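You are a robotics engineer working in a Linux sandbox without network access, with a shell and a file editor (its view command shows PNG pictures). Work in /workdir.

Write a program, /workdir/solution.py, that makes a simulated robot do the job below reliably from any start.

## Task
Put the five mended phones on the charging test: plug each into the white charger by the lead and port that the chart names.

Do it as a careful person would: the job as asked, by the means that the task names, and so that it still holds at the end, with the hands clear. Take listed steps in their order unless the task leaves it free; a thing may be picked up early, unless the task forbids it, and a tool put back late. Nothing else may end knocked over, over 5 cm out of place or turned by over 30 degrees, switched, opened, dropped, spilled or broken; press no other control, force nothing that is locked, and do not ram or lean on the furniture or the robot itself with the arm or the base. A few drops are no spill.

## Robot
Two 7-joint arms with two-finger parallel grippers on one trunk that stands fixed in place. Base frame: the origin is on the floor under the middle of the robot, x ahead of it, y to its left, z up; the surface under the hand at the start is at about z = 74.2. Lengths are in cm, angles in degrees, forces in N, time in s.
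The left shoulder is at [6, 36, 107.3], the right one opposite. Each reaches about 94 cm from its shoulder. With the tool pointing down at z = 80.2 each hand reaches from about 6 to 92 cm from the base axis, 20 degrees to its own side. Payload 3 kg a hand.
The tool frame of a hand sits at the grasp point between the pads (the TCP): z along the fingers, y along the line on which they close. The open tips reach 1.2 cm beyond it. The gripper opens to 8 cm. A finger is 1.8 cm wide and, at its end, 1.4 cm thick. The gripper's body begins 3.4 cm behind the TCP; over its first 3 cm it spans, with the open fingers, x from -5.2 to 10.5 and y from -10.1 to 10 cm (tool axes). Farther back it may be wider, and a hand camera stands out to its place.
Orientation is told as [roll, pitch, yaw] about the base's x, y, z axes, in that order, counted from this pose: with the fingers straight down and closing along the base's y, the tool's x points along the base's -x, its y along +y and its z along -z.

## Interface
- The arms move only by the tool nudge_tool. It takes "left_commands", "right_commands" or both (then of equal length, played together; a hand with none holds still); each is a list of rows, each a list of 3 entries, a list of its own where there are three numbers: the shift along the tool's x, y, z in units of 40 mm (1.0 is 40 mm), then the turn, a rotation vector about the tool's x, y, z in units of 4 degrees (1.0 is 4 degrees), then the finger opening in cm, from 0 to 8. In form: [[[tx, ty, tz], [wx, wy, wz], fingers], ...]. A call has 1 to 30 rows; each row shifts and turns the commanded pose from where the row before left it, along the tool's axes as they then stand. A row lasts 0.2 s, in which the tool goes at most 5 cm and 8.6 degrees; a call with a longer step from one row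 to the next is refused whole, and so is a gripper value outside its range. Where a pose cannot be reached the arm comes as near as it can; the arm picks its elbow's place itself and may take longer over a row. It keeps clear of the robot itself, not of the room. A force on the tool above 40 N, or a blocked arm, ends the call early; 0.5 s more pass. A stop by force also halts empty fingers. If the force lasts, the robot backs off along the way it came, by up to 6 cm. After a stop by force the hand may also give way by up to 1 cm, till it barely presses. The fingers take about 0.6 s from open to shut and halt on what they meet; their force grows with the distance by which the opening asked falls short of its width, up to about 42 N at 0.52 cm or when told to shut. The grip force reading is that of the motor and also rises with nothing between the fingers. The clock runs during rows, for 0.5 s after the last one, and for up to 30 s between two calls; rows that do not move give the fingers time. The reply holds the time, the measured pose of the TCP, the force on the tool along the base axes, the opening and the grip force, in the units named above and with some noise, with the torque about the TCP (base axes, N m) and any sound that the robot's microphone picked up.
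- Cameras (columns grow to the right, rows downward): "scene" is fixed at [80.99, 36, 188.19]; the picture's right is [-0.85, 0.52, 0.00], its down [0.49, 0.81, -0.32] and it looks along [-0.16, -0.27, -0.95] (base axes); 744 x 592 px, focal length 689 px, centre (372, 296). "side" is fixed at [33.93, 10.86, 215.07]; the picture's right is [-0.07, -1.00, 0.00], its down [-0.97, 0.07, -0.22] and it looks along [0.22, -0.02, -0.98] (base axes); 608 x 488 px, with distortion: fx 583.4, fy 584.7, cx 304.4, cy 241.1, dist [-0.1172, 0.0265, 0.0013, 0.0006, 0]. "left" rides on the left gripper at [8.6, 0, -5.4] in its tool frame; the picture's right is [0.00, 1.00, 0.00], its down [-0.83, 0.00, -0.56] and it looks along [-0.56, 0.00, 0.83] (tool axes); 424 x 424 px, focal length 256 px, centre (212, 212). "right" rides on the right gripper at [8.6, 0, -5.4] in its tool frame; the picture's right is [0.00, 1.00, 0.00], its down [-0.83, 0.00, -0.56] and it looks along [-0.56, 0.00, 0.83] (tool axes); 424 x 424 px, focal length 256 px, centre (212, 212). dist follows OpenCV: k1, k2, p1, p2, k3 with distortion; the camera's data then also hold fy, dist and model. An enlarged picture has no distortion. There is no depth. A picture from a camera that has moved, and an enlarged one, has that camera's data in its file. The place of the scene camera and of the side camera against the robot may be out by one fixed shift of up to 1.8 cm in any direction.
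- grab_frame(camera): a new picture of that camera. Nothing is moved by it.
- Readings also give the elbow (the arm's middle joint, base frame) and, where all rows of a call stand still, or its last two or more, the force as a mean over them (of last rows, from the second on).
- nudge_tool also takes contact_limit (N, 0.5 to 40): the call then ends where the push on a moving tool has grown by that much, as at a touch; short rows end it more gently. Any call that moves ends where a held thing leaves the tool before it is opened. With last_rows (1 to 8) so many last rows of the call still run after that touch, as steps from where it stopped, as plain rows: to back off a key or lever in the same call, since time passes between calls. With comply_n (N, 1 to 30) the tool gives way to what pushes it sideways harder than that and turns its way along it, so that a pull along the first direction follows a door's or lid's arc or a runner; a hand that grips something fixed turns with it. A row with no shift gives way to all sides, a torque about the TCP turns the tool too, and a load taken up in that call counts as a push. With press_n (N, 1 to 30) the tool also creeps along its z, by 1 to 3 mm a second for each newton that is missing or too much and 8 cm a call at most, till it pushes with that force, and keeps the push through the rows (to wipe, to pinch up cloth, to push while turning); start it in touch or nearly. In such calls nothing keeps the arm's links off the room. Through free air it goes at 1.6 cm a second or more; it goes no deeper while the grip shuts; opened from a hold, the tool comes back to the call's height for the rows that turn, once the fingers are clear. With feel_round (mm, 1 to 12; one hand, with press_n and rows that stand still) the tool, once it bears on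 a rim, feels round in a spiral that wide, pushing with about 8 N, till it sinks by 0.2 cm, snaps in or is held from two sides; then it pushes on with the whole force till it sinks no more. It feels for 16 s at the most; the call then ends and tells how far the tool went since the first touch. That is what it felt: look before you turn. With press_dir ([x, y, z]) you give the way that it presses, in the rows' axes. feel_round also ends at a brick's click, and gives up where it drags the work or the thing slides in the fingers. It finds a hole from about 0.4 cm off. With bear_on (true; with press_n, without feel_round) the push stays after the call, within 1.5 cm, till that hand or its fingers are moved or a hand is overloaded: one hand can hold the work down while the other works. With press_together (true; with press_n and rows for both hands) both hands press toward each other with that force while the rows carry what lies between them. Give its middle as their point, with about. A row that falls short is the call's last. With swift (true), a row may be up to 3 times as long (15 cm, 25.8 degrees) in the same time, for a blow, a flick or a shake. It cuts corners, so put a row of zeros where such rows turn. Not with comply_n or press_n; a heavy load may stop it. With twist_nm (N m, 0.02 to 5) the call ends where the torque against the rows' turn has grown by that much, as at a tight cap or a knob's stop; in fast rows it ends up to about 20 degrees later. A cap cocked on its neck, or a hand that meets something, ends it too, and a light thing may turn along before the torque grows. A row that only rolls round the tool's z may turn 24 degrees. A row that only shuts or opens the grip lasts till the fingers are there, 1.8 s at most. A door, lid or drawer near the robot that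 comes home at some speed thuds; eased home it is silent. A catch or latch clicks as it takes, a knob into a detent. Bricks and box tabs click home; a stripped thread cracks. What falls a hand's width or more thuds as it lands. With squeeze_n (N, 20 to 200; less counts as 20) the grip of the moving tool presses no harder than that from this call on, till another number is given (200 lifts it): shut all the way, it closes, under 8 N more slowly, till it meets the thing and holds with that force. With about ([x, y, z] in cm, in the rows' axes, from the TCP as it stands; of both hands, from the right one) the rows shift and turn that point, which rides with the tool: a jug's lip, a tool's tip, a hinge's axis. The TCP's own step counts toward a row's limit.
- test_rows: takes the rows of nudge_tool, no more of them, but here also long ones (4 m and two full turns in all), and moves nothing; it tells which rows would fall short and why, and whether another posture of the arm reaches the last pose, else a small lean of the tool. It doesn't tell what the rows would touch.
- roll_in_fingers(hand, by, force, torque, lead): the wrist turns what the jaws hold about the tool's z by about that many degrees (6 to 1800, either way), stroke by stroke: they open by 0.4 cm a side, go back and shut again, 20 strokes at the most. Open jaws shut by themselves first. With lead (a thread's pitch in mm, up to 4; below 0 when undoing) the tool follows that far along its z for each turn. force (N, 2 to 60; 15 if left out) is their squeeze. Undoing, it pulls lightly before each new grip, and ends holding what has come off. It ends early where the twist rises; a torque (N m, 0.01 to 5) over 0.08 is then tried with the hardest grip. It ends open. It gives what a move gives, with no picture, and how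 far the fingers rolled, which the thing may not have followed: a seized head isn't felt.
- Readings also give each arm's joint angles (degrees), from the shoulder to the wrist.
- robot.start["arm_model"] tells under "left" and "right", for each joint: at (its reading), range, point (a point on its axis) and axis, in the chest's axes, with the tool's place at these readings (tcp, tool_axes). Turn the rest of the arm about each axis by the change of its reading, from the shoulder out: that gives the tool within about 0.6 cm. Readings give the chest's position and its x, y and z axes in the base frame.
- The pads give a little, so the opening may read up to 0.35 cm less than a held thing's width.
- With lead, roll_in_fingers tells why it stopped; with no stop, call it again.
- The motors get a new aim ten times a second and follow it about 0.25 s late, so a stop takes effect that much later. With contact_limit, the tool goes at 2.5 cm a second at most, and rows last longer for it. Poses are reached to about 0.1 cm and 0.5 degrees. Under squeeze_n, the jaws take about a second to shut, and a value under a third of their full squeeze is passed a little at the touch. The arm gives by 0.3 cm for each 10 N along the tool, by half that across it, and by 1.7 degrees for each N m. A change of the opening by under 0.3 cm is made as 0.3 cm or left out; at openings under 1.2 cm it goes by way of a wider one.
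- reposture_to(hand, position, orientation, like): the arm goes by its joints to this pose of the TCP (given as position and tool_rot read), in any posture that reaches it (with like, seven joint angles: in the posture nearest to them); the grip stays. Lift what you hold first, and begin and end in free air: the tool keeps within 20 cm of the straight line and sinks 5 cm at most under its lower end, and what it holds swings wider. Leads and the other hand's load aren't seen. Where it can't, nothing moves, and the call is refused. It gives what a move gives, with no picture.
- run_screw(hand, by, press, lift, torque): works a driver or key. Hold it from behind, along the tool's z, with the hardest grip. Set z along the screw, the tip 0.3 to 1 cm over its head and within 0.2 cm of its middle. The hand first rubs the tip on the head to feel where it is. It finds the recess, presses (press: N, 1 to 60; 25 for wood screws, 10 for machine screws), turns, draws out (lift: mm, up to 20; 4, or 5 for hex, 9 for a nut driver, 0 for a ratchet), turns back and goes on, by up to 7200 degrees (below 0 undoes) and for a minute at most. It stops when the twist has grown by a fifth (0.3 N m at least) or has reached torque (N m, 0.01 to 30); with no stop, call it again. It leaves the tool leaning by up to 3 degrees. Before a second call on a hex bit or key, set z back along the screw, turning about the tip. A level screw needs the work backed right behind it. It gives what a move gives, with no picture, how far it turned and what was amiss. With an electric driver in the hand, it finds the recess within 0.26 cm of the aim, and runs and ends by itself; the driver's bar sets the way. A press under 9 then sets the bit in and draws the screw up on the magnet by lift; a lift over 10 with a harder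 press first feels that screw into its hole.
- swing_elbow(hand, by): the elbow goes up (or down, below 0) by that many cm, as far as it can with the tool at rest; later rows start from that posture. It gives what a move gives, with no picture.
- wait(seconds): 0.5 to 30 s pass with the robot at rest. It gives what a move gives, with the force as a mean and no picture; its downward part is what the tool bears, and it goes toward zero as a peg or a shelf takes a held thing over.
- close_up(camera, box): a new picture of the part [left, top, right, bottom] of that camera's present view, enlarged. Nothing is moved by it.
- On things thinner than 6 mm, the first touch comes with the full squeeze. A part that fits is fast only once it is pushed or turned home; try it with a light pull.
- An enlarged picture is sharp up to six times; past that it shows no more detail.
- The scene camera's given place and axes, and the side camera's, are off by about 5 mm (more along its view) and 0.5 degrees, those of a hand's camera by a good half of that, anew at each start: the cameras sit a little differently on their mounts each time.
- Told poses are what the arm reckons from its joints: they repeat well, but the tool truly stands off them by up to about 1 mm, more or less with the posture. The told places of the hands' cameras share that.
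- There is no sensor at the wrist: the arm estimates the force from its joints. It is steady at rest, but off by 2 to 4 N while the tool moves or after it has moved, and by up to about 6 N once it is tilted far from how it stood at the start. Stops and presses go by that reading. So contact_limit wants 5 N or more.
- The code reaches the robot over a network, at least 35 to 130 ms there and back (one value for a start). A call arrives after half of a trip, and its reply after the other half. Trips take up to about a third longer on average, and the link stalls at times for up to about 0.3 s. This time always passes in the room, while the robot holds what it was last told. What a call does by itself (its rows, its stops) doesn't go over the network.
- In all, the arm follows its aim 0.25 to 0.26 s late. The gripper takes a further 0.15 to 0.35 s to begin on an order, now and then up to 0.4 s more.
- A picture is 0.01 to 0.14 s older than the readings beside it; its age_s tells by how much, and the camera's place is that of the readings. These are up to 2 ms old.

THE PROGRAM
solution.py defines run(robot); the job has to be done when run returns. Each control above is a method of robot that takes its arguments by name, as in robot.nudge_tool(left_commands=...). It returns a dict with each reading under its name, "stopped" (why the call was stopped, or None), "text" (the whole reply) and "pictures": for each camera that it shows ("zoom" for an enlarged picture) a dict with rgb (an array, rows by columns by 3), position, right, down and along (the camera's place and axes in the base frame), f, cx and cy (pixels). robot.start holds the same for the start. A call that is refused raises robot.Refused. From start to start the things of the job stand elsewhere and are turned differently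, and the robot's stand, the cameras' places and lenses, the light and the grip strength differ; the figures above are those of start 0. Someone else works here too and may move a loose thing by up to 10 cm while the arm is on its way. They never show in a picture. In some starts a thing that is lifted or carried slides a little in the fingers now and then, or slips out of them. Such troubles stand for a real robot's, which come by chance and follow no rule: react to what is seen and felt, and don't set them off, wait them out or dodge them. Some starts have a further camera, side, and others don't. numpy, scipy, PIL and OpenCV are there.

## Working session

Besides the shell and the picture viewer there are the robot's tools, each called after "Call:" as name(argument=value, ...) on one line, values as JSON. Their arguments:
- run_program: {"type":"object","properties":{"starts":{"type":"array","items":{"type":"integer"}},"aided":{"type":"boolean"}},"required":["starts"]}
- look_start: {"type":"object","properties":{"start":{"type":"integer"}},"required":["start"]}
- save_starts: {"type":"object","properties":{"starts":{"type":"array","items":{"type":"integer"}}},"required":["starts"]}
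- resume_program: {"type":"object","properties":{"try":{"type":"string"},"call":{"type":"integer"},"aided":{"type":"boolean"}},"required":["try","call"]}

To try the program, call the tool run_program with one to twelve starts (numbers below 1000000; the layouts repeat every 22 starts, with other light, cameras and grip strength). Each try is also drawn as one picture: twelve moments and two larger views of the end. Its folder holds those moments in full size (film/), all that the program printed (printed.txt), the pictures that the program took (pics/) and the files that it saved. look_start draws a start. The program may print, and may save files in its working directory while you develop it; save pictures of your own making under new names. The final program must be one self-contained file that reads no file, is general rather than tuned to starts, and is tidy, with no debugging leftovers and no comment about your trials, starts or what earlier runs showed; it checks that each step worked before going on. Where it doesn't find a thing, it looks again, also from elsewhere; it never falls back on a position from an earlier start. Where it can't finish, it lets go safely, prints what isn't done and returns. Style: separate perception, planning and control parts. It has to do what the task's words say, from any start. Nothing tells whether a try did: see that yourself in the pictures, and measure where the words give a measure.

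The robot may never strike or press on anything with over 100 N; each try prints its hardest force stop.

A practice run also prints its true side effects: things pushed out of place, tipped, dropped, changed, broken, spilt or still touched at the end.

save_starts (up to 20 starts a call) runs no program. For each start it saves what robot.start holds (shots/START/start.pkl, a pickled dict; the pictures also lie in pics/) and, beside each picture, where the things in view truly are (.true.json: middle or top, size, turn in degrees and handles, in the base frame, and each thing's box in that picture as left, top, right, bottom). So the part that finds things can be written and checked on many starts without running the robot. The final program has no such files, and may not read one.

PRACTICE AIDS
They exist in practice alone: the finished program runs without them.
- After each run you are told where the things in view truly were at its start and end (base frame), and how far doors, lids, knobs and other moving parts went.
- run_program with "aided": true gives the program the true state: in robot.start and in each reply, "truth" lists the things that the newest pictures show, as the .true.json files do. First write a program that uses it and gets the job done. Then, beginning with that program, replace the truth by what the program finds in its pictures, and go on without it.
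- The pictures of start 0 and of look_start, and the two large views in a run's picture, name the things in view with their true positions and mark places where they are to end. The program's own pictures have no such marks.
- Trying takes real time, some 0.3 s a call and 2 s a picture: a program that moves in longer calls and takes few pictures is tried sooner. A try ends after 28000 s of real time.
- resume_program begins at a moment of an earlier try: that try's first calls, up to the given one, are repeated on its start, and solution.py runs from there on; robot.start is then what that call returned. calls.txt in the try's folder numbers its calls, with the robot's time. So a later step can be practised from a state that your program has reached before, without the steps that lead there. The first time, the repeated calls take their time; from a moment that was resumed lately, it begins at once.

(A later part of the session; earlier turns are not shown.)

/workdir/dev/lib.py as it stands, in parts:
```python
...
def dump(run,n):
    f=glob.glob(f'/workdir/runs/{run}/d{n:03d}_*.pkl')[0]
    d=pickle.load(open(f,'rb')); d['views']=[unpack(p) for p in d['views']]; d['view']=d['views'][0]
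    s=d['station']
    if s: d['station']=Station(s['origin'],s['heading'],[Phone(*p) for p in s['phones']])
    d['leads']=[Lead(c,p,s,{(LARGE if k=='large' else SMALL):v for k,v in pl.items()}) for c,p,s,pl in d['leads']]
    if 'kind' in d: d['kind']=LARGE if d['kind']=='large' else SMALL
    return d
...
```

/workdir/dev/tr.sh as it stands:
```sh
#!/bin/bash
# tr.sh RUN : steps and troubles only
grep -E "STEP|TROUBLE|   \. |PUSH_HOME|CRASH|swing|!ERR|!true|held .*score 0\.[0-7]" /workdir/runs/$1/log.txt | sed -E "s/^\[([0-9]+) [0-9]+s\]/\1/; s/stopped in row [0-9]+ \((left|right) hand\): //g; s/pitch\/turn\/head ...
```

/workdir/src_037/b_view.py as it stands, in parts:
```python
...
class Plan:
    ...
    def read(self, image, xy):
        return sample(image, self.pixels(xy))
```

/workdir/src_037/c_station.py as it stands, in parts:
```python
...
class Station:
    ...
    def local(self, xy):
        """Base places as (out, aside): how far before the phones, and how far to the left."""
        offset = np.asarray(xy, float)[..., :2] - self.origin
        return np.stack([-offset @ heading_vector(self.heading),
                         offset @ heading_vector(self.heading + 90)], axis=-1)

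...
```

```bash
cd /workdir && cat src/c_station.py src/d_leads.py; ls runs | tail -30; df -h /workdir | tail -1
```

```text
CAMERA_PLACE = np.array([8.6, 0.0, -5.4])
CAMERA_AXES = np.array([[0, 1, 0], [-0.8273, 0, -0.5618], [-0.5618, 0, 0.8273]])


def in_tool_frame(view, camera_place):
    """The view of a hand's camera, with places counted in that hand's tool frame."""
    return View(view.rgb, camera_place, CAMERA_AXES, view.focal, view.centre)


def find_camera_place(view, opening):
    """Where a hand's camera truly sits on the tool, from the outline of the black pads."""
    near, far, thickness, top, tip = 0.88, -0.84, 0.934, -0.538, 0.977
    edges = []
    for side in (-1, 1):
        for z in np.linspace(top + 0.2, tip - 0.25, 10):
            edges.append(((near, side * (opening / 2 + thickness), z), (0, side, 0)))
        for y in opening / 2 + np.linspace(0.3, 0.7, 5):
            edges.append(((near, side * y, tip), (0, 0, 1)))
            edges.append(((far, side * y, top), (0, 0, -1)))
    points, outward = np.array(edges).transpose(1, 0, 2)
    view = in_tool_frame(view, CAMERA_PLACE)
    grey = blur(log_grey(view.rgb), 1.0)

    def contrast(shifts, gap):
        moved = points - (shifts @ CAMERA_AXES)[:, None]
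        outside = sample(grey, view.pixels(moved + gap * outward))
        return np.tanh(1.5 * (outside - sample(grey, view.pixels(moved - gap * outward)))).mean(axis=1)

    rough, score = climb(lambda s: contrast(s, 0.06), np.zeros(3), [[(0.8, 0.05), (0.8, 0.05), (1.4, 0.1)]])
    shift, _ = climb(lambda s: contrast(s, 0.02), rough, [[(0.08, 0.01), (0.08, 0.01), (0.2, 0.02)]])
    if score < 0.55:
        raise Trouble("the finger pads do not show clearly")
    return CAMERA_PLACE + shift @ CAMERA_AXES


@dataclass
class Phone:
    """The middle of a phone's front end, and the phone's colour."""
    front: np.ndarray
    colour: np.ndarray


@dataclass
class Station:
    """The rack of phones with the charger before it; its heading points into the ports."""
    origin: np.ndarray
    heading: float
    phones: list

    def local(self, xy):
        """Base places as (out, aside): how far before the phones, and how far to the left."""
        offset = np.asarray(xy, float)[..., :2] - self.origin
        return np.stack([-offset @ heading_vector(self.heading),
                         offset @ heading_vector(self.heading + 90)], axis=-1)

    def place(self, out, aside):
        return (self.origin - np.multiply.outer(out, heading_vector(self.heading))
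                + np.multiply.outer(aside, heading_vector(self.heading + 90)))


def evenly_in_line(points, tolerance):
    """Whether points, taken in their order, stand in a straight and evenly spaced row."""
    index = np.arange(len(points))
    step, first = np.polyfit(index, points, 1)
    return np.abs(first + index[:, None] * step - points).max() < tolerance


def find_phone_front(view, colour, near, heading):
    """The middle of a phone's front end, from where its colour begins; None if it does not."""
    along = span(3.5, 0.02)
    strip = placed(grid(along, np.array([-2.2, -1.9, -1.6, -1.3, 1.3, 1.6, 1.9, 2.2])), near, heading)
    seen = chroma(sample(view.smooth, view.pixels(lift(strip, PHONE_TOP - PHONE_THICKNESS + 0.1))))
    alike = (np.abs(seen - chroma(colour)) < 0.55 * abs(chroma(colour))).reshape(len(along), -1)
    rise = np.cumsum(0.5 - alike.mean(axis=1))
    edge = np.argmax(rise)
    if rise[edge] < 8 or rise[edge] - rise[-1] < 8:
        return None
    return near + along[edge] * heading_vector(heading)


def find_station(view):
    """Find the row of phones by their coloured backs."""
    plan = Plan(view, PHONE_TOP, view.position[:2] + (-5, -45), view.position[:2] + (65, 45), 8)
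    rgb = blur(plan.rgb, 0.8)
    colour = chroma(rgb)
    change = sum(np.abs(slope) for slope in np.gradient(colour))
    backs = plan.seen & (np.abs(colour) > 0.22) & (rgb.max(axis=-1) > 0.2 * np.percentile(rgb, 95))
    cores = cv2.morphologyEx((backs & (change < 0.07)).astype(np.uint8), cv2.MORPH_OPEN, disc(15))
    cores = cv2.morphologyEx(cores, cv2.MORPH_CLOSE, np.ones((37, 1), np.uint8))
    phones = []
    for blob in blobs(cores, 15 * plan.scale ** 2):
        xy = plan.places(blob)
        length, width = np.percentile(xy, 99, axis=0) - np.percentile(xy, 1, axis=0)
        if not (4.5 < width < 7.8 and length < 16):
            continue
        painted = blob[backs[blob[:, 1], blob[:, 0]]]
        tint = np.median(rgb[painted[:, 1], painted[:, 0]], axis=0)
        middle = np.median(xy[:, 1])
        front = find_phone_front(view, tint, np.array([xy[:, 0].min(), middle]), 0.0)
        if front is not None:
            phones.append(Phone(front, tint))
    for first in phones:
        row = [phone for phone in phones if abs(phone.front[0] - first.front[0]) < 5
               and -0.1 < first.front[1] - phone.front[1] < 34]
        row.sort(key=lambda phone: -phone.front[1])
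        fronts = np.array([phone.front for phone in row])
        if len(row) == LEADS and evenly_in_line(fronts[:, 1:], 1.0):
            slopes = [(a[0] - b[0]) / (a[1] - b[1]) for a, b in combinations(fronts, 2)]
            slope, middle = np.median(slopes), fronts[:, 1].mean()
            origin = [np.median(fronts[:, 0] - slope * (fronts[:, 1] - middle)), middle]
            return Station(np.array(origin), -np.degrees(np.arctan(slope)), row)
    raise Trouble("the five phones are not in view")


def ink_of(grey, size):
    """How much darker each pixel is than the paper to its left and right, from 0 to 1."""
    paper = cv2.morphologyEx(grey, cv2.MORPH_CLOSE, np.ones((1, size), np.uint8))
    return 1 - grey / np.maximum(paper, 1e-3), paper


def glyph(blob):
    """An upright printed sign, brought to one size so that signs can be compared."""
    blob = blob - blob.min(axis=0)
    patch = np.zeros(blob.max(axis=0)[::-1] + 1, np.float32)
    patch[blob[:, 1], blob[:, 0]] = 1
    patch = blur(cv2.resize(patch, (24, 32), interpolation=cv2.INTER_AREA), 1.5)
    return (patch - patch.mean()).ravel() / np.linalg.norm(patch - patch.mean())


def find_charger_numbers(view, station):
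    """The numbers on the charger's top: the glyph of each and the place of the port under it."""
    scale, number_to_face = 25, 1.45
    outs, asides = np.arange(0, 10, 1 / scale), np.arange(14, -14, -1 / scale)
    xy = station.place(outs[:, None], asides[None, :])
    grey = blur(sample(view.rgb, view.pixels(lift(xy, CHARGER_TOP))).mean(axis=-1), 1.0)
    ink, paper = ink_of(grey, 2 * scale + 1)
    signs = [blob for blob in blobs((ink > 0.42) & (paper > 0.7 * np.percentile(paper, 92)), 150)
             if 1.2 < np.ptp(blob[:, 1]) / scale < 2.8 and 0.5 < np.ptp(blob[:, 0]) / scale < 2.2]
    signs = sorted(sorted(signs, key=len)[-LEADS:], key=lambda blob: blob[0, 0])
    middles = np.array([(blob.min(axis=0) + blob.max(axis=0)) / 2 / scale for blob in signs])
    if len(signs) < LEADS or not evenly_in_line(middles, 0.4):
        raise Trouble("the numbers on the charger cannot be read")
    step, first = np.polyfit(np.arange(LEADS), middles, 1)
    middles = first + np.arange(LEADS)[:, None] * step
    ports = station.place(middles[:, 1] + number_to_face, asides[0] - middles[:, 0])
    return [glyph(blob) for blob in signs], lift(ports, LARGE.port_z)


def find_chart_marks(rgb):
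    """The coloured marks printed on white: upright ones for phones, lying ones for leads."""
    saturation, grey = np.abs(chroma(rgb)), rgb.mean(axis=-1)
    white = (saturation < 0.16) & (grey > 0.6 * np.percentile(grey, 97))
    coloured = cv2.morphologyEx((saturation > 0.24).astype(np.uint8), cv2.MORPH_OPEN, disc(5))
    upright, lying = [], []
    for blob in blobs(coloured, 80):
        low, high = blob.min(axis=0), blob.max(axis=0)
        width, height = high - low
        rim = cv2.convexHull(blob)[:, 0] - blob.mean(axis=0)
        rim = blob.mean(axis=0) + rim * (1 + 5 / np.linalg.norm(rim, axis=1, keepdims=True))
        if len(blob) < 3000 and sample(white.astype(np.float32), rim).mean() > 0.6:
            if height > 0.9 * width:
                upright.append(blob)
            elif width > 1.8 * height:
                lying.append(blob)
    return upright, lying


def read_chart(view):
    """The rows of the chart, each as (phone's colour, lead's colour, glyph of the port)."""
    rgb = blur(np.ascontiguousarray(view.rgb[::-1, ::-1]), 0.8)
    upright, lying = find_chart_marks(rgb)
    swatches = np.array(sorted((blob.mean(axis=0) for blob in upright), key=lambda p: p[1]))
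    if len(swatches) != LEADS or not evenly_in_line(swatches, 12):
        raise Trouble("the rows of the chart are not in view")
    pitch = np.linalg.norm(swatches[-1] - swatches[0]) / (LEADS - 1)
    found, printed = list(swatches), [(0, row) for row in range(LEADS)]
    for blob in lying:
        across = np.linalg.svd(blob - blob.mean(axis=0), full_matrices=False)[2][1]
        misses = np.abs((blob.mean(axis=0) - swatches) @ across)
        if misses.min() < 0.4 * pitch:
            found.append(blob.mean(axis=0))
            printed.append((1, np.argmin(misses)))
    if len(set(printed)) < 2 * LEADS - 1:
        raise Trouble("the leads on the chart cannot be made out")
    to_picture = cv2.findHomography(np.float32(printed), np.float32(found))[0]

    def cell(columns, rows):
        points = grid(rows, columns)[None, :, ::-1].copy()
        pixels = cv2.perspectiveTransform(points, to_picture)
        return sample(rgb, pixels).reshape(len(rows), len(columns), 3)

    rows = []
    for row in range(LEADS):
        phone, lead = (np.median(cell(x + span(0.02, 0.01), row + span(0.06, 0.03)), axis=(0, 1))
                       for x in (0, 1))
        ink, _ = ink_of(cell(np.arange(1.55, 2.2, 0.004), row + span(0.7, 0.018)).mean(axis=-1), 55)
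        marks = cv2.morphologyEx((ink > 0.45).astype(np.uint8), cv2.MORPH_OPEN, np.ones((4, 2)))
        signs = [blob for blob in blobs(marks, 150) if 0.45 < np.ptp(blob[:, 1]) * 0.018 < 1.0
                 and abs(blob[:, 1].mean() / len(ink) - 0.5) < 0.2 and np.ptp(blob[:, 0]) < 50]
        if not signs:
            raise Trouble("a port's number on the chart cannot be read")
        rows.append((phone, lead, glyph(max(signs, key=lambda blob: blob[:, 0].mean()))))
    return rows


class Tinted:
    """A view in which one lead stands out.

    level is higher on the lead than beside it; solid tells whether a pixel could be the lead.
    """

    def __init__(self, view, colour):
        self.view = view
        wanted = chroma(colour)
        self.white = abs(wanted) < 0.2
        if self.white:
            least = view.smooth.min(axis=-1)
            self.level = 6 * np.log(view.smooth.max(axis=-1) + 0.04)
            self.solid = (ramp(least / np.percentile(least[::4, ::4], 93), 0.5, 0.72)
                          * ramp(np.abs(view.colour), 0.22, 0.14))
        else:
            turned = view.colour / np.complex64(wanted)
            share = np.maximum(turned.real - 0.8 * np.abs(turned.imag), 0)
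            self.level, self.solid = 3.5 * share, ramp(share, 0.3, 0.55)

    def read(self, image, points):
        return sample(image, self.view.pixels(points))

    def step(self, inside, outside):
        """How clearly, from -1 to 1, the lead is at the first points and not at the second."""
        rise = np.tanh(self.read(self.level, inside) - self.read(self.level, outside))
        return np.minimum(rise, self.read(self.solid, inside))

    def ridge(self, xy, heading, z):
        """How clearly a cord runs through those places with those headings."""
        aside = heading_vector(heading + 90)
        left, right = (np.maximum(*(self.step(lift(xy + 0.06 * way, z), lift(xy + gap * way, z))
                                    for gap in (0.26, 0.4))) for way in (aside, -aside))
        return np.minimum(2 * np.minimum(left, right), (left + right) / 2)


@dataclass
class Plug:
    """A plug as it lies: the middle of its body, where it points, and how well it was seen."""
    kind: PlugKind
    xy: np.ndarray
    heading: float
    score: float
    on_edge: bool = False

    def ahead(self, distance):
        return self.xy + distance * heading_vector(self.heading)

    @property
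    def tail(self):
        return self.ahead(-self.kind.length / 2 - STRAIN_RELIEF)


def plug_outline(kind, gap):
    """Pairs of points just inside and outside of a plug's body, as (ahead, left)."""
    long, wide = kind.length / 2, kind.width / 2
    pairs = [((long - gap, 0), (long + kind.metal + 0.25, 0))] * 2
    for side in (-1, 1):
        pairs += [((a, side * (wide - gap)), (a, side * (wide + gap)))
                  for a in np.linspace(0.25 - long, long - 0.25, 6)]
        pairs += [((gap - long, side * c), (-gap - long, side * max(c, 0.38)))
                  for c in wide - np.array([0.22, 0.18, 0.14])]
        pairs += [((long - gap, side * (wide - 0.16)), (long + gap, side * (wide - 0.08)))]
    return np.array(pairs).transpose(1, 0, 2)


def plug_match(tinted, kind, poses, foot, gap):
    """How well a level plug with its underside at foot fits at each pose (x, y, heading)."""
    xy, heading, top = poses[:, :2], poses[:, 2], foot + kind.height
    inside, outside = (placed(points, xy, heading) for points in plug_outline(kind, gap))
    flank = np.sum((outside - inside) * (tinted.view.position[:2] - inside), axis=-1) > 0
    edge = np.maximum(*(tinted.step(lift(inside, rim), lift(outside, rim)).mean(axis=1)
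                        for rim in (top - 0.05, np.where(flank, foot + 0.15, top - 0.05))))
    face = grid(span(0.35, 0.175) * kind.length, span(0.25, 0.25) * kind.width)
    filled = tinted.read(tinted.solid, lift(placed(face, xy, heading), top)).mean(axis=1)
    behind = placed(np.array([[-kind.length / 2 - a, 0] for a in (0.7, 1.0, 1.3)]), xy, heading)
    cord = tinted.ridge(behind, heading[:, None], foot + kind.height / 2).mean(axis=1)
    return 0.85 * edge + 0.15 * cord - (1 - filled)


def fit_plug(tinted, kind, xy, foot, reach=0.4, heading=0.0, turn=180.0):
    """The plug of that kind that fits best near a place and a heading."""
    def match(gap):
        return lambda poses: plug_match(tinted, kind, poses, foot, gap)

    pixel = np.linalg.norm(lift(xy, foot) - tinted.view.position) / tinted.view.focal
    rough, _ = climb(match(0.2), [*xy, heading], [[(reach, 0.27), (reach, 0.27), (turn, 12)]])
    pose, score = climb(match(np.clip(2 * pixel, 0.07, 0.1)), rough,
                        [[(0.24, 0.06), (0.24, 0.06), (8, 4)], [(0.06, 0.02), (0.06, 0.02), (3, 1)]])
    return Plug(kind, pose[:2], wrap(pose[2]), score)


def fit_loose_plug(tinted, kind, xy, heading):
    """The plug that fits best on the table near a place and a heading, flat or on its edge.

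    Two cords side by side are as wide as a plug on its edge, but they go on beyond its nose.
    """
    flat, *others = (fit_plug(tinted, shape, xy, MAT_Z, 0.8, heading, 12) for shape in kind.shapes)
    fits = [flat]
    for narrow in others:
        onward = trace_cord(tinted, narrow.ahead(kind.length / 2), narrow.heading, 3.0)
        doubt = 0.1 + 0.1 * np.sum(onward[2:, 3] > 0.25)
        fits.append(replace(narrow, kind=kind, score=narrow.score - doubt, on_edge=True))
    return max(fits, key=lambda plug: plug.score)


def trace_cord(tinted, start, heading, length=CORD_LENGTH):
    """Follow a cord from one end; gives rows of (x, y, heading, clearness), CORD_STEP apart."""
    z = MAT_Z + CORD_THICKNESS / 2
    turns = np.array([0, -4, 4, -9, 9, -16, 16, -26, 26])
    first = placed(grid(np.zeros(1), span(0.5, 0.1)), start, np.float64(heading))
    paths = np.column_stack([first, np.full(len(first), heading), np.ones(len(first))])[:, None]
    scores = -2 * np.abs(span(0.5, 0.1))
    best, best_score = paths[len(paths) // 2], 0.0
    while len(paths) and paths.shape[1] * CORD_STEP < length:
        headings = paths[:, -1, 2, None] + turns
        places = paths[:, -1, None, :2] + CORD_STEP * heading_vector(headings)
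        clear = tinted.ridge(places, headings, z) * tinted.view.shows(lift(places, z))
        totals = (scores[:, None] + np.maximum(clear, 0) - 0.25 - (turns / 32) ** 2).ravel()
        steps = np.dstack([places, headings, clear]).reshape(-1, 4)
        order = np.argsort(-totals)
        _, distinct = np.unique(np.round(steps[order, :3] / (0.12, 0.12, 8)), axis=0, return_index=True)
        order = order[np.sort(distinct)[:150]]
        paths = np.concatenate([paths[order // len(turns)], steps[order, None]], axis=1)
        alive = paths[:, -6:, 3].max(axis=1) > 0.3
        paths, scores = paths[alive], totals[order][alive]
        if len(paths) and scores[0] > best_score:
            best, best_score = paths[0], scores[0]
    return best


def fit_cord(tinted, xy, heading):
    """The place and heading of the cord that passes near a place, and how clear it is."""
    def clearness(shifts):
        headings = heading + shifts[:, 1]
        middles = xy + shifts[:, :1] * heading_vector(heading + 90)
        line = placed(grid(span(0.9, 0.3), np.zeros(1)), middles, headings)
        return tinted.ridge(line, headings[:, None], MAT_Z + CORD_THICKNESS / 2).mean(axis=1)

    (aside, turn), score = climb(clearness, np.zeros(2), [[(0.9, 0.05), (24, 3)]])
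    return xy + aside * heading_vector(heading + 90), heading + turn, score


def plug_candidates(plan, tinted, free):
    """Places of a plan where something as thick and as short as a plug has the lead's colour."""
    level, solid = (tinted.read(image, lift(plan.xy, plan.z)) for image in (tinted.level, tinted.solid))
    thick = cv2.morphologyEx(level, cv2.MORPH_OPEN, disc(0.5 * plan.scale))
    long = np.max([cv2.morphologyEx(thick, cv2.MORPH_OPEN, stroke(5 * plan.scale, heading))
                   for heading in np.arange(0, 180, 22.5)], axis=0)
    bump = blur(np.tanh(thick - long) * solid * free, 0.4 * plan.scale)
    peaks = np.argwhere((bump > 0.12) & (bump == cv2.dilate(bump, disc(1.2 * plan.scale))))
    peaks = peaks[np.argsort(-bump[peaks[:, 0], peaks[:, 1]])[:10]]
    return plan.places(peaks[:, ::-1])


def find_plugs(plan, tinted, free, kinds):
    """The loose plugs of one lead, at most one of each of those kinds."""
    options = {kind: [(0.82, None)] for kind in kinds}
    for xy, kind in product(plug_candidates(plan, tinted, free), kinds):
        rough = max((fit_plug(tinted, shape, xy, MAT_Z, 0.8) for shape in kind.shapes), key=lambda plug: plug.score)
        if rough.score > 0.5 and plan.read(np.float32(free), rough.xy) > 0:
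            ways = [fit_loose_plug(tinted, kind, rough.xy, rough.heading + turn) for turn in (0, 180)]
            for way in ways:
                if way.score > max(0.5, *(other.score - 0.2 for other in ways)):
                    cord = trace_cord(tinted, way.tail, way.heading + 180, 6.0)
                    options[kind].append((way.score + 0.04 * np.sum(cord[1:11, 3] > 0.25), way))

    def merit(choice):
        places = [plug.xy for _, plug in choice if plug]
        apart = all(np.linalg.norm(a - b) > 1.3 for a, b in combinations(places, 2))
        return apart * sum(worth for worth, _ in choice)

    return {plug.kind: plug for _, plug in max(product(*options.values()), key=merit) if plug}


@dataclass(eq=False)
class Lead:
    """A row of the chart; plugged holds the port that each end has been put into."""
    colour: np.ndarray
    phone: int
    socket: np.ndarray
    plugged: dict = field(default_factory=dict)

    def port(self, kind, station):
        if kind in self.plugged:
            return self.plugged[kind]
        return self.socket if kind is LARGE else lift(station.phones[self.phone].front, SMALL.port_z)

    def curl(self, station):
        """1 if the cord has to turn left on its way from the charger to the phone, and -1 if right."""
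        return -1 if station.local(self.port(SMALL, station))[1] > station.local(self.socket)[1] + 1 else 1

    def anchor(self, kind, station):
        """Where the cord leaves an end that is plugged in."""
        return self.plugged[kind] - lift((kind.length + STRAIN_RELIEF) * heading_vector(station.heading), 0)


def match_chart(rows, station, glyphs, sockets):
    """Give each row of the chart its phone, by colour, and its port, by the printed number."""
    unlike = np.array([[abs(chroma(row[0]) - chroma(phone.colour)) for phone in station.phones] for row in rows])
    alike = np.array([[row[2] @ sign for sign in glyphs] for row in rows])
    order, phones = optimize.linear_sum_assignment(unlike)
    _, ports = optimize.linear_sum_assignment(-alike)
    if unlike[order, phones].max() > 0.17 or np.sort(alike[order, ports])[1] < 0.8:
        raise Trouble("the chart does not match the phones and the charger")
    return [Lead(row[1], phone, sockets[port]) for row, phone, port in zip(rows, phones, ports)]


def fixed_boxes(station, leads):
    """The rack, the charger, its feet and the plugs in their ports, as (far, near, right, left, top)."""
    boxes = [(far, near, -half, half, top) for (far, near, half), top in
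             ((RACK, PHONE_TOP), (CHARGER, CHARGER_TOP), (CHARGER_FEET, MAT_Z + 0.5))]
    for lead in leads:
        for kind, port in lead.plugged.items():
            out, aside = station.local(port)
            boxes.append((out, out + kind.length + STRAIN_RELIEF, aside - 0.8, aside + 0.8, port[2] + 0.4))
    return boxes


def open_ground(plan, station, leads):
    """Where a plan shows the table itself, and not what is fixed on it or the shut fingers."""
    view, points = plan.view, lift(plan.xy, plan.z)
    free = plan.seen.copy()
    for far, near, right, left, top in fixed_boxes(station, leads):
        for z in np.linspace(plan.z, top, 5) if top == CHARGER_TOP else [top]:
            out, aside = np.moveaxis(station.local(view.at_height(points, z)), -1, 0)
            free &= np.maximum.reduce([far - out, out - near, right - aside, aside - left]) > 0.45
    rays = (points - view.position) @ view.axes.T @ CAMERA_AXES
    _, y, z = np.moveaxis(CAMERA_PLACE + rays * (0.9 - CAMERA_PLACE[0]) / np.minimum(rays[..., :1], -1e-3), -1, 0)
    return free & ((z > 1.3) | (np.abs(y) > 2.1 - 0.4 * z))


class Scene:
    """How the leads lie.

    plugs, cords and hidden are kept by (lead, kind) for the loose ends. A cord has rows of
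    (x, y, heading toward the plug, clearness, length to the plug), and hidden has such rows
    for where it does not show. clutter has the points of each lead.
    """

    def __init__(self, view, station, leads):
        corners = station.place(np.array([50, 50, -10, -10]), np.array([-42, 48, -42, 48]))
        plan = Plan(view, MAT_Z + 0.5, corners.min(axis=0), corners.max(axis=0), 10)
        free = open_ground(plan, station, leads)
        self.plugs, self.cords, self.hidden, self.clutter = {}, {}, {}, {}
        for lead in leads:
            self.add(lead, Tinted(view, lead.colour), plan, free, station)

    def add(self, lead, tinted, plan, free, station):
        z = MAT_Z + CORD_THICKNESS / 2
        loose = [kind for kind in KINDS if kind not in lead.plugged]
        plugs = find_plugs(plan, tinted, free, loose) if loose else {}
        traces = {kind: trace_cord(tinted, plug.tail, plug.heading + 180) for kind, plug in plugs.items()}
        for kind in lead.plugged:
            start = tinted.view.at_height(lead.anchor(kind, station), z)
            traces[kind] = trace_cord(tinted, start[:2], station.heading + 180)
        for kind in loose:
            if kind in plugs:
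                self.plugs[lead, kind] = plugs[kind]
                rows = traces[kind]
                cord = np.column_stack([rows + (0, 0, 180, 0), CORD_STEP * np.arange(len(rows))])
            else:
                rows = traces.get(other_end(kind), np.empty((0, 4)))
                cord = np.column_stack([rows, CORD_LENGTH - CORD_STEP * np.arange(len(rows))])
            fine = np.linspace(cord[:-1], cord[1:], 5, endpoint=False).reshape(-1, 5)
            self.cords[lead, kind] = cord
            self.hidden[lead, kind] = fine[tinted.read(tinted.solid, lift(fine, z)) < 0.3] if len(fine) else fine
        points = [np.empty((0, 2))]
        for rows in traces.values():
            points += list(placed(grid(span(0.17, 0.17), span(0.15, 0.15)), rows[:, :2], rows[:, 2]))
        for kind, plug in plugs.items():
            body = grid(np.arange(-kind.length / 2, kind.length / 2 + kind.metal, 0.2), span(kind.width / 2, 0.2))
            points.append(placed(body, plug.xy, plug.heading))
        if not tinted.white:
            xy = plan.xy[::2, ::2]
            mask = (tinted.read(tinted.solid, lift(xy, plan.z)) > 0.9) & free[::2, ::2]
            points += [xy[blob[:, 1], blob[:, 0]] for blob in blobs(mask, 12)]
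        self.clutter[lead] = np.vstack(points)

    def others(self, lead, among=None):
        """The points of all leads but this one."""
        points = [self.clutter[other] for other in among or self.clutter if other is not lead]
        return np.vstack([np.empty((0, 2)), *points])

    def bend(self, lead, kind):
        """How far the middle of a cord turns left on its way to the small plug; 0 if that doesn't show."""
        cord = self.cords[lead, kind]
        middle = cord[np.abs(cord[:, 4] - CORD_LENGTH / 2) < 5]
        if len(middle) < 14:
            return 0.0
        near, far = middle[np.argsort(middle[:, 4])[[0, -1]], 2]
        return far - near if kind is LARGE else near - far

    def kink(self, lead, kind):
        """How far from its plug the near half of a cord bends most sharply."""
        cord = self.cords[lead, kind]
        near = cord[cord[:, 4] < CORD_LENGTH / 2 - 2]
        return near[3 + np.argmax(np.abs(near[6:, 2] - near[:-6, 2])), 4] if len(near) > 6 else 0.0

    def burden(self, lead, kind):
        """About how many unfinished leads lie on this one; those near its plug count most."""
        hidden = self.hidden[lead, kind]
        unfinished = [other for other in self.clutter if len(other.plugged) < len(KINDS)]
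        covered = hidden[distances(hidden[:, :2], self.others(lead, unfinished)) < 0.4]
        return min(ramp(covered[:, 4], 28, 14).sum() / 4, 3)


024_start57
025_start52
026_start57
027_start57
028_start57
029_start57
030_start57
031_start54
032_start57
033_start54
034_start57
035_start57
036_start57
037_start66
037_start67
037_start69
037_start71
037_start73
037_start75
037_start77
037_start79
037_start80
037_start81
038_start52
039_start46
039_start69
039_start80
040_start46
040_start69
040_start80
/dev/vda        252G  4.6G   77G   6% /
```

```bash
cd /workdir && for s in 73 77; do echo == $s; dev/lg.sh 037_start$s | grep -v SCENE | tail -32 | cut -c1-200; done
```

```text
== 73
519   held d051 [-0.05,0.02] up -0.5 roll -2 score 0.97 true [-0.02,-0.05] up 0
524   home 1.50s [74.58,-16.08,81.14]
540 STEP white small right cost 3 at [22.29,-21.89] pth -15 0 -86  
546   grip 1.13 27.2
555   held d055 [-0.11,-0.14] up 1 roll -7 score 0.93 true [-0.14,-0.2] up 1
559   home 1.50s [74.83,-8.44,81.17]
575 STEP red small right cost 18 at [22.84,17.64] pth -15 0 81  
577   aim d057 err [-0.15,0.02] 2 z 74.5 tilt 84
581   grip 1.12 27.1
589   port d058 [76.05,6.55,80.64] moved [0.25,0.04,0.59] score 0.44
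595   port d059 [75.95,7.12,80.71] moved [0.15,0.61,0.66] score 0.51
597   port d060 [76,7.1,80.67] moved [0.2,0.59,0.62] score 0.56
603   port d061 [76.1,6.61,80.65] moved [0.3,0.1,0.6] score 0.49
603 TROUBLE the port does not show
625 STEP green small left cost 0.4 at [12.92,20.77] pth -15 0 41  
632   sink 0.07
642   held d065 [-0,-0.01] up -0.5 roll 2 score 0.94 true [0.1,-0.04] up 0
646   home 1.49s [74.51,13.95,81.17]
662 STEP yellow small left cost 15.63 at [29.94,-11.21] pth -15 0 -133  
679   held d069 [0.02,0.05] up 0 roll -2 score 0.99 true [0.07,-0.01] up 0
685   home 1.47s [74.49,-1.2,81.08]
701 STEP red small right cost 13.48 at [21.2,11.76] pth -15 0 124  
705   aim d071 err [0.02,-0.17] -12 z 74.8 tilt 82
709 STEP UNKINK ([36.1,4.2],150,11.3)
729 STEP red small left cost 12.4 at [31.94,3.5] pth -15 0 -162  
748   port d074 [75.86,6.44,80.75] moved [0.05,-0.07,0.7] score 0.41
754   port d075 [76.05,6.96,80.72] moved [0.25,0.45,0.67] score 0.50
756   port d076 [75.95,6.91,80.78] moved [0.15,0.4,0.73] score 0.54
762   port d077 [76.11,6.41,80.73] moved [0.3,-0.1,0.68] score 0.5
762 TROUBLE the port does not show
773 DEV ABORT
776 END real 1118 cpu 137 elbow 9.5
== 77
632 STEP yellow small left cost 0.4 at [28.84,-10.54] pth -15 0 -111  
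650   held d063 [0.04,0.11] up -0.5 roll 0 score 0.99 true [0.31,0.06] up 0
656   home 1.45s [74.32,-1.16,80.97]
672 STEP white small left cost 5.95 at [22.83,-18.98] pth -15 0 -76  
687   held d067 [-0.01,-0.17] up 0 roll -2 score 0.98 true [0.16,-0.18] up 0
692   home 0.95s 1.46s [74.95,-8.67,81.31]
708 STEP blue small right cost 33 cord 3 at [13.56,-20.03] pth -15 180 -74 goal ([23.3,18.8],150) 
715   sink 0.09
737 STEP blue small right cost 10 at [27.22,22.55] pth -15 0 118  
739   aim d071 err [0.29,-0.16] -14 z 74.8 tilt 64
743   grip 1.19 31.0
751   port d072 [74.33,-16.17,80.27] moved [-1.6,-0.15,0.22] score 0.00
757   port d073 [73.98,-16.08,80.29] moved [-1.95,-0.07,0.24] score 0.18
763   port d074 [75.12,-15.32,79.93] moved [-0.8,0.69,-0.12] score 0.15
765   port d075 [78.03,-16.58,79.5] moved [2.1,-0.56,-0.55] score 0.15
765 TROUBLE the port does not show
787 STEP blue small right cost 6 at [27.88,18.64] pth -15 0 67  
792   sink 0.11
801   port d078 [74.53,-16.71,80.12] moved [-1.4,-0.69,0.07] score 0.00
803   port d079 [73.77,-15.41,80.44] moved [-2.15,0.61,0.39] score 0.00
809   port d080 [76.98,-16.83,79.37] moved [1.05,-0.81,-0.68] score 0.01
811   port d081 [76.92,-15.61,79.64] moved [1,0.41,-0.41] score 0.02
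817   port d082 [74.68,-16.64,79.96] moved [-1.25,-0.63,-0.09] score 0.00
819   port d083 [75.22,-15.47,80.13] moved [-0.7,0.55,0.08] score 0.0
819 TROUBLE the port does not show
841 STEP blue small right cost 39.91 cord 8 at [26,9.07] pth -15 180 159 goal ([13.7,-18.6],-77) 
850    . r {contact_limit: 8.0} [62.37,-23.02,84.88] [0.1,-14.9,88.4] F [0.4,3.7,-1.1] 0.18 [contact; ]
850 TROUBLE a move was stopped: the force on the tool changed by as much as was asked; 
898 STEP blue small right cost 81.5 cord 2 at [8.58,-14.09] pth 0 0 11 goal ([12.4,-24.1],-77) 
900 TROUBLE the lead is not where it was seen
901 DEV ABORT
903 END real 1354 cpu 158 elbow 9.6
```

```bash
cd /workdir && for s in 79 75; do echo == $s; dev/tr.sh 037_start$s | tail -28 | cut -c1-190; done
```

```text
== 79
42 STEP yLr cost 9.9 at [21.6,-6.0] pth -15 0 101  way [([31,-3],63),([25,9],28)]
83 STEP rLl cost 19.2 at [23.7,15.3] pth -15 0 -109  way [([33,5],-53),([25,-5],-23)]
85   swing left [-25,-53,37,164,31,67,-14] 0.0 []
93    . l {cl: 8.0} [52.2,14.5,107.3] [0,-14.1,-109.3] F [-0.1,-0.7,0.7] 1.4 [the left forearm leant on something,up to 48 N,the arm was blocked (forearm on something out
93 TROUBLE the arm was blocked (forearm on something outside); 
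114 STEP wLr cost 19.9 at [24.8,-11.6] pth -15 0 92  way [([23,-17],96),([24,-4],41)]
135   held d010 [0.0,0.0] up 0.5 roll 0 score 0.7 true [0.2,-0.0] up 0
156 STEP rLl cost 34.2 at [23.7,15.1] pth -15 0 -92  way [([33,5],-53),([25,-5],-23)]
158   swing left [-25,-53,37,164,32,67,-14] 0.0 [hardest press of base,trunk or arm so far: 47 N]
166    . l {cl: 8.0} [52.3,14.2,97.7] [0.3,-14.5,-93.8] F [0.2,0.7,1.2] 1.5 [the left forearm leant on something,up to 38 N,the arm was blocked (forearm on something outs
166 TROUBLE the arm was blocked (forearm on something outside); 
167    . l {cl: 8.0} [52.3,14.6,84.8] [0.4,-14.6,-93.2] F [-0.1,-1.2,1.3] 1.5 [the left forearm leant on something,up to 15 N]
187 STEP rLr cost 32.9 cord 2 at [24.7,18.9] pth -15 180 -81 goal ([19.4,-28.5],0) way [([37,-15],-90),([37,-28],-45)]
221 STEP rLr cost 26.6 at [15.5,-28.4] pth -15 0 15  way [([34,2],-46),([24,-7],-16)]
263 STEP gLl cost 49.2 cord 6 at [8.2,23.7] pth -15 0 -105 goal ([24,16.5],0) 
265   swing left [-25,-53,37,164,31,67,-14] 0.0 [hardest press of base,trunk or arm so far: 47 N]
268    . l {} [67.5,21.8,85.2] [0.3,-6.7,-105.3] F [-0.9,1.2,1.1] 1.4 [the left forearm leant on something,up to 31 N,the arm was blocked (forearm on something outside); 
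268 TROUBLE the arm was blocked (forearm on something outside); 
282 STEP bLr cost 50.5 cord 7 at [3.7,-27.2] pth 0 0 116 goal ([24.7,-28.5],0) 
310 STEP bLr cost 40.2 cord 2 at [19.3,-27.3] pth 0 0 11 goal ([18.2,-13.5],0) way [([37,-9],-75),([33,-22],-20)]
316 TROUBLE something lies under the fingers
333 STEP bLr cost 50.2 at [15.3,-26.3] pth -15 0 13  way [([28,-16],10),([15,-14],40)]
339 TROUBLE something lies under the fingers
356 STEP gLl cost 55 cord 10 at [7.2,27.6] pth -15 0 -105 goal ([28,16.5],0) 
358   swing left [-24,-54,37,164,32,67,-14] 0.0 [hardest press of base,trunk or arm so far: 47 N]
361    . l {} [68.4,25.2,85.4] [-0.1,-2.7,-105.1] F [-0.2,0.3,1.4] 1.4 [the left forearm leant on something,up to 40 N,the arm was blocked (forearm on something outside);
361 TROUBLE the arm was blocked (forearm on something outside); 
== 75
42 STEP yLr cost 12.3 at [22.9,-5.2] pth -15 0 69  way [([30,-1],66),([24,11],26)]
82 STEP wLr cost 18.8 at [25.6,-12.8] pth -15 0 83  way [([31,-8],45),([22,1],5)]
121 STEP rLl cost 19 at [21.1,16.4] pth -15 0 -85  way [([25,12],-87),([25,-2],-47)]
123   swing left [-25,-54,37,164,32,67,-14] 0.0 []
131    . l {cl: 8.0} [49.5,15.6,93.7] [0.2,-14.7,-87.4] F [-0.2,1.2,-2.8] 1.4 [the left forearm leant on something,up to 42 N,the arm was blocked (forearm on something ou
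131 TROUBLE the arm was blocked (forearm on something outside); 
132    . l {cl: 8.0} [49.6,15.8,84.6] [0.1,-14.9,-86.8] F [0.1,1.4,-1.4] 1.4 [the left forearm leant on something,up to 12 N]
152 STEP bLr cost 20.3 at [6.2,-21.6] pth -15 0 90  way [([13,-23],119),([20,-11],84)]
193 STEP rLl cost 34.1 at [21.2,16.2] pth -15 0 -77  way [([25,12],-87),([25,-2],-47)]
195   swing left [-25,-53,37,164,32,67,-14] 0.0 [hardest press of base,trunk or arm so far: 37 N]
203    . l {cl: 8.0} [49.5,15.7,93.5] [0.1,-15,-78.9] F [0.4,0.4,-0.2] 1.4 [the left forearm leant on something,up to 11 N,the arm was blocked (forearm on something outsi
203 TROUBLE the arm was blocked (forearm on something outside); 
204    . l {cl: 8.0} [49.4,15.7,84.6] [0.4,-14.9,-79] F [0,-0.6,-0.7] 1.4 [the left forearm leant on something,up to 5 N]
224 STEP gLl cost 33.8 cord 2 at [10.0,20.6] pth 0 0 -69 goal ([24.2,-27],0) way [([38,-8],-101),([41,-22],-61)]
256 STEP gLr cost 20.6 at [19.9,-27.1] pth -15 0 -1  way [([34,4],-32),([23,-3],-2)]
298 STEP rLl cost 49.4 at [21.3,16.1] pth -15 0 -69  way [([25,12],-87),([25,-2],-47)]
300   swing left [-24,-54,36,164,32,67,-15] 0.0 [hardest press of base,trunk or arm so far: 37 N]
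308    . l {cl: 8.0} [49.4,15.4,93.2] [0,-14.7,-70] F [-0.8,-0.3,-1.8] 1.4 [the left forearm leant on something,up to 14 N,the arm was blocked (forearm on something outsi
308 TROUBLE the arm was blocked (forearm on something outside); 
309    . l {cl: 8.0} [49.3,15.4,84.6] [-0.1,-14.7,-70] F [-0.4,0.5,-2.2] 1.4 [the left forearm leant on something,up to 4 N]
329 STEP rLl cost 48.3 cord 5 at [24.7,22.4] pth -15 0 -62 goal ([23,27],0) 
344    . l {} [47.9,25.6,93.6] [0.3,-15.2,-0.9] F [-0.5,-1.5,-0.5] 3.3 [the left forearm leant on something,up to 44 N,the arm was blocked (forearm on something outside);
345    . l {} [47.7,25.5,93.8] [1.1,-15.1,-1.6] F [-1.6,-0.7,-1.2] 3.3 [the left forearm leant on something,up to 52 N,the arm was blocked (forearm on something outside);
358 STEP rLl cost 27.6 at [15.5,26.7] pth -15 0 10  way [([25,12],-87),([25,-2],-47)]
413 STEP rSr cost 0.4 at [23.3,15.9] pth -15 0 85  
423    . r {cl: 8.0} [47.6,14.1,76.3] [-0.2,-15,84.9] F [0.9,-0.1,0.5] 0 [the held thing left the tool; ]
423 TROUBLE the held thing left the tool; 
```

```bash
cd /workdir && grep -E "^\[(31[0-9]|33[0-9]) " runs/037_start79/log.txt | cut -c1-260; grep -E "^\[(41[0-9]|42[0-9]) " runs/037_start75/log.txt | cut -c1-260; cat dev/pv.py; cat dev/see.py; cat dev/lib.py
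```

```text
[310 632s] SCENE d023 gL(11,16,-104|0.97) gS(6,15,-105|0.97) rS(34,7,124|0.99) yS(26,-8,-107|0.98) wS(21,-20,-75|0.99) bL(15,-26,13|0.87) bS(12,-28,4|0.92) cpu6.5
[310 632s] STEP blue large right cost 40.29 cord 2.0 at [19.39, -27.38] pitch/turn/head 0.0 0.0 11 goal ([18.2, -13.5], 0) way [([37.0, -9.0], -75), ([33.0, -22.0], -20)]
[312 643s]   aim d024
[316 650s]   sink 0.27
[316 650s] TROUBLE something lies under the fingers
[333 664s] SCENE d025 gL(11,16,-109|0.98) gS(6,15,-105|0.98) rS(34,7,124|0.99) yS(26,-8,-107|0.98) wS(21,-20,-75|0.99) bL(15,-26,13|0.86) bS(12,-28,2|0.92) cpu6.4
[333 664s] STEP blue large right cost 50.21 cord 0.0 at [15.33, -26.3] pitch/turn/head -15.0 0.0 13 goal None way [([28.0, -16.0], 10), ([15.0, -14.0], 40)]
[335 675s]   aim d026 err [-0.06, -0.11] 0 z 74.6 tilt 90
[339 682s]   sink 0.24
[339 682s] TROUBLE something lies under the fingers
[411 844s]   gap d035 red large (-0.07, 0.99) true [65.55, -4.6, 76.4] port [65.28, -4.71, 76.42]
[413 845s]   gap d036 white large (0.22, 0.93) true [65.45, -8.2, 76.3] port [65.51, -8.43, 76.38]
[413 845s] STEP red small right cost 0.4 cord 0.0 at [23.32, 15.99] pitch/turn/head -15.0 0.0 85 goal None way []
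[418 856s]   aim d037 err [-0.33, -0.02] 0 z 74.3 tilt 90
[422 864s]   grip 1.06 38.1
[423 864s]    . r {'contact_limit': 8.0} [47.63, 14.13, 76.31] [-0.2, -15.0, 84.9] F [0.9, -0.1, 0.5] 0.0 ['stopped in row 1 (right hand): the held thing left the tool; ']
[423 865s] TROUBLE a move was stopped: stopped in row 1 (right hand): the held thing left the tool; the commanded pose is now the measured one
[427 872s] DEV ABORT
exec(open('/workdir/dev/lib.py').read())
# pv.py cols width run:n[:i] ... all views of dumps
ims=[]
for a in sys.argv[3:]:
    run,n,*k=a.split(':'); d=dump(run,int(n))
    for i,v in enumerate(d['views']):
        if k and i!=int(k[0]): continue
        im=cv2.resize(bgr(v.rgb/max(v.rgb.max(),.01)),(400,400),interpolation=cv2.INTER_AREA); cv2.putText(im,f'{run[-2:]}:{n}',(5,20),0,.6,(0,255,255),2); ims.append(im)
sheet(ims,int(sys.argv[1]),int(sys.argv[2]))
import sys
exec(open('/workdir/dev/lib.py').read())
run=sys.argv[1]; cols=int(sys.argv[2]); w=int(sys.argv[3]); ims=[]
for n in sys.argv[4:]:
    d=dump(run,int(n))
    for v in d['views']:
        i=bgr(v.rgb); i=cv2.resize(i,(w,int(w*i.shape[0]/i.shape[1])),interpolation=cv2.INTER_AREA); cv2.putText(i,n,(5,20),0,.6,(0,255,255),2); ims.append(i)
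sheet(ims,cols,w)
import glob,pickle,sys,time
exec(''.join(open(f).read() for f in sorted(glob.glob('/workdir/'+__import__('os').environ.get('SRC','src')+'/[a-z]_*.py'))))
def load(path):
    d=pickle.load(open(path,'rb'))
    whole=View.of(d['full']); tiles=[View.of(t) for t in d['tiles']]
    v=View.joined(whole,tiles) if len(tiles)>1 else tiles[0]
    d['whole']=whole; d['T']={t['name']:t for t in d['truth'] or []}
    return v,d
S17=[23,25,27,30,34,39,41,42]
def bgr(rgb,flip=True):
    a=np.clip(rgb*255,0,255).astype(np.uint8)
    if a.ndim==2: a=np.dstack([a]*3)
    a=a[...,::-1]
    return np.ascontiguousarray(a[::-1,::-1] if flip else a)
def sheet(ims,cols,w,path='/workdir/v/t.png'):
    ims=[cv2.resize(i,(w,int(w*i.shape[0]/i.shape[1])),interpolation=cv2.INTER_AREA) for i in ims]
    h=max(i.shape[0] for i in ims); ims=[np.pad(i,((0,h-i.shape[0]),(0,0),(0,0))) for i in ims]
    ims+=[ims[0]*0]*(-len(ims)%cols)
    cv2.imwrite(path,np.vstack([np.hstack(ims[i:i+cols]) for i in range(0,len(ims),cols)]))
def unpack(p):
    rgb=cv2.imdecode(p['png'],cv2.IMREAD_COLOR).astype(np.float32)/255*p['k']
    return View(rgb,p['position'],p['axes'],p['focal'],p['centre'])
def dump(run,n):
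    f=glob.glob(f'/workdir/runs/{run}/d{n:03d}_*.pkl')[0]
    d=pickle.load(open(f,'rb')); d['views']=[unpack(p) for p in d['views']]; d['view']=d['views'][0]
    s=d['station']
    if s: d['station']=Station(s['origin'],s['heading'],[Phone(*p) for p in s['phones']])
    d['leads']=[Lead(c,p,s,{(LARGE if k=='large' else SMALL):v for k,v in pl.items()}) for c,p,s,pl in d['leads']]
    if 'kind' in d: d['kind']=LARGE if d['kind']=='large' else SMALL
    return d
_NAMES={'green':131,'red':1,'yellow':49,'blue':-137}
def nm(c):
    c=chroma(c)
    return 'white' if abs(c)<.2 else min(_NAMES,key=lambda n:abs(wrap(np.degrees(np.angle(c))-_NAMES[n])))
def scene_of(run,n):
    import os
    f=f'/workdir/runs/{run}/c{n:03d}.pkl'
    if not os.path.exists(f):
        d=dump(run,n); sc=Scene(d['view'],d['station'],d['leads'])
        ix={l:i for i,l in enumerate(d['leads'])}
        K=lambda D:{(ix[l],k.name):v for (l,k),v in D.items()}
        pickle.dump(({k:(p.xy,p.heading,p.score,p.on_edge) for k,p in K(sc.plugs).items()},K(sc.cords),K(sc.hidden),{ix[l]:v for l,v in sc.clutter.items()}),open(f,'wb'))
    d=pickle.load(open(glob.glob(f'/workdir/runs/{run}/d{n:03d}_*.pkl')[0],'rb')); s=d['station']
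    d['station']=Station(s['origin'],s['heading'],[Phone(*p) for p in s['phones']])
    L=d['leads']=[Lead(c,p,s,{(LARGE if k=='large' else SMALL):v for k,v in pl.items()}) for c,p,s,pl in d['leads']]
    a,b,c,e=pickle.load(open(f,'rb')); kk={'large':LARGE,'small':SMALL}; sc=Scene.__new__(Scene)
    U=lambda D:{(L[i],kk[k]):v for (i,k),v in D.items()}
    sc.plugs={k:Plug(k[1],*v) for k,v in U(a).items()}; sc.cords=U(b); sc.hidden=U(c); sc.clutter={L[i]:v for i,v in e.items()}
    return sc,d
def scenes(pattern):
    return [(f.split('/')[-2],int(f.split('/')[-1][1:4])) for f in sorted(glob.glob(f'/workdir/runs/{pattern}/d*_scene.pkl'))]
```

```bash
cd /workdir && OMP_NUM_THREADS=1 python dev/pv.py 3 420 037_start79:24 037_start79:26 037_start75:37 && OMP_NUM_THREADS=1 python - <<'E'
exec(open('/workdir/dev/lib.py').read())
for run,n in (('037_start79',24),('037_start79',26),('037_start75',37)):
    d=dump(run,n); print(d['station'].origin, d['xy'], d['station'].local(d['xy']))
    for k,t in d['truth'].items():
        if 'mat' in k or ('plug' in k and (('blue' in k and n<30) or ('red' in k and n>30))): print(k,t['centre'],t['size'],t.get('yaw'),t.get('tilt'),t['_call'])
E
```

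```text
[76.1467242 -1.015078 ] [ 56.72625443 -28.37034941] [ 19.39034759 -27.37663127]
large blue plug [61.1, -27.3, 74.6] [1.6, 0.8, 3.3] 101.0 90 312
oval blue plug [64.6, -28.6, 74.6] [1.2, 0.7, 2.8] 93.0 90 312
[76.1467242 -1.015078 ] [ 60.79052438 -27.29605973] [ 15.3272626  -26.29786863]
large blue plug [61.1, -27.3, 74.6] [1.6, 0.8, 3.3] 102.0 90 335
oval blue plug [64.6, -28.7, 74.6] [1.2, 0.7, 2.8] 91.0 90 335
[70.89486854 -1.309888  ] [47.65853879 14.7990066 ] [23.3192478  15.98862682]
large red plug [64.8, -4.6, 76.4] [1.6, 0.8, 3.3] -90.0 90 418
small red plug [47.7, 15.3, 74.3] [1.2, 0.7, 2.7] -5.0 90 418
```

View /workdir/v/t.png

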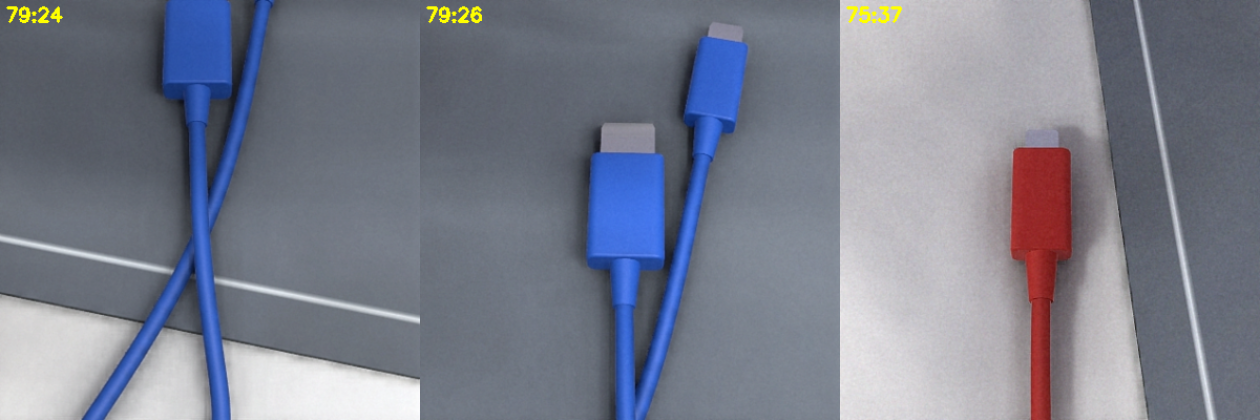

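```bash
cd /workdir && grep -h -E "seat False" -B4 -A6 runs/037_start7[37]/log.txt | cut -c1-230 | grep -v SCENE; cat dev/s2.py
```

```text
[391 840s]   aim d035 err [-0.21, 0.02] 0 z 74.3 tilt 90
[395 848s]   grip 1.09 26.8
[403 872s]   port d036 [76.15, 6.64, 80.02] moved [0.35, 0.13, -0.03] score 0.9900000095367432
[404 872s]   held d037 [0.05, 0.13] up -1.0 roll 0.0 score 0.98 true [0.42, -0.05] up 0
[411 888s]   seat False off [-0.92, 0.1, -0.27] pushes 1.46 1.21
[418 900s]   port d038 [75.75, 6.6, 80.74] moved [-0.05, 0.09, 0.69] score 0.44999998807907104
[424 910s]   port d039 [77.4, 6.58, 80.34] moved [1.6, 0.07, 0.29] score 0.5699999928474426
[430 920s]   port d040 [76.15, 6.57, 80.63] moved [0.35, 0.06, 0.58] score 0.5
[430 920s] TROUBLE the port does not show
[440 947s]    . r {} [42.33, 6.46, 94.47] [0.4, -14.9, 125.2] F [1.1, 0.1, -1.1] 3.79 ['heard: thud']
--
[456 1016s]   aim d041 err [-0.24, 0.1] 0 z 74.3 tilt 90
[460 1024s]   grip 1.09 31.4
[469 1050s]   port d042 [76.13, -16.03, 80.0] moved [0.2, -0.01, -0.05] score 0.9900000095367432
[470 1050s]   held d043 [0.01, 0.03] up 5.5 roll 2.0 score 0.95 true [0.16, -0.04] up 6
[478 1070s]   seat False off [-0.79, -0.12, -0.34] pushes 1.20 0.86~
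[485 1082s]   port d044 [77.43, -16.05, 80.4] moved [1.5, -0.04, 0.35] score 0.6100000143051147
[486 1082s]   held d045 [0.02, 0.04] up 5.0 roll -5.0 score 0.8 true [-0.56, 0.08] up 21
[495 1105s]   seat False off [-1.02, 0.1, 0.46] pushes 0.07~ 0.01~
[502 1118s]   port d046 [74.28, -16.63, 80.11] moved [-1.65, -0.61, 0.06] score 0.009999999776482582
[504 1119s]   port d047 [74.62, -15.32, 80.29] moved [-1.3, 0.69, 0.24] score 0.009999999776482582
[510 1130s]   port d048 [74.28, -16.63, 80.2] moved [-1.65, -0.61, 0.15] score 0.009999999776482582
[512 1132s]   port d049 [74.72, -15.16, 80.33] moved [-1.2, 0.86, 0.28] score 0.009999999776482582
[518 1142s]   port d050 [74.18, -16.62, 80.14] moved [-1.75, -0.61, 0.09] score 0.009999999776482582
[520 1143s]   port d051 [73.92, -15.27, 80.39] moved [-2.0, 0.74, 0.34] score 0.009999999776482582
import re,sys,glob
for f in sorted(glob.glob(f'/workdir/runs/{sys.argv[1]}/log.txt')):
    o=[];st=g=h=None
    for l in open(f):
        if 'STEP' in l and 'UNKINK' not in l: w=l.split(); st=w[3][0]+w[4][0].upper()+w[5][0]
        if '  grip' in l: g=l.split()[-1]
        if '  held' in l: m=re.search(r'up (\S+) roll (\S+)',l); h=f'{float(m[1]):.0f}/{float(m[2]):.0f}'
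        if 'sits badly' in l: o.append(f'{st} BAD {h}')
        if '  seat' in l and (st[1]=='S' or 'False' in l or len(l.split('pushes')[1].split())>1): o.append(f"{st} {float(g):.0f}N {h} "+l.split('pushes ')[1].strip())
    print(f.split('/')[-2][-4:],' | '.join(o))
```

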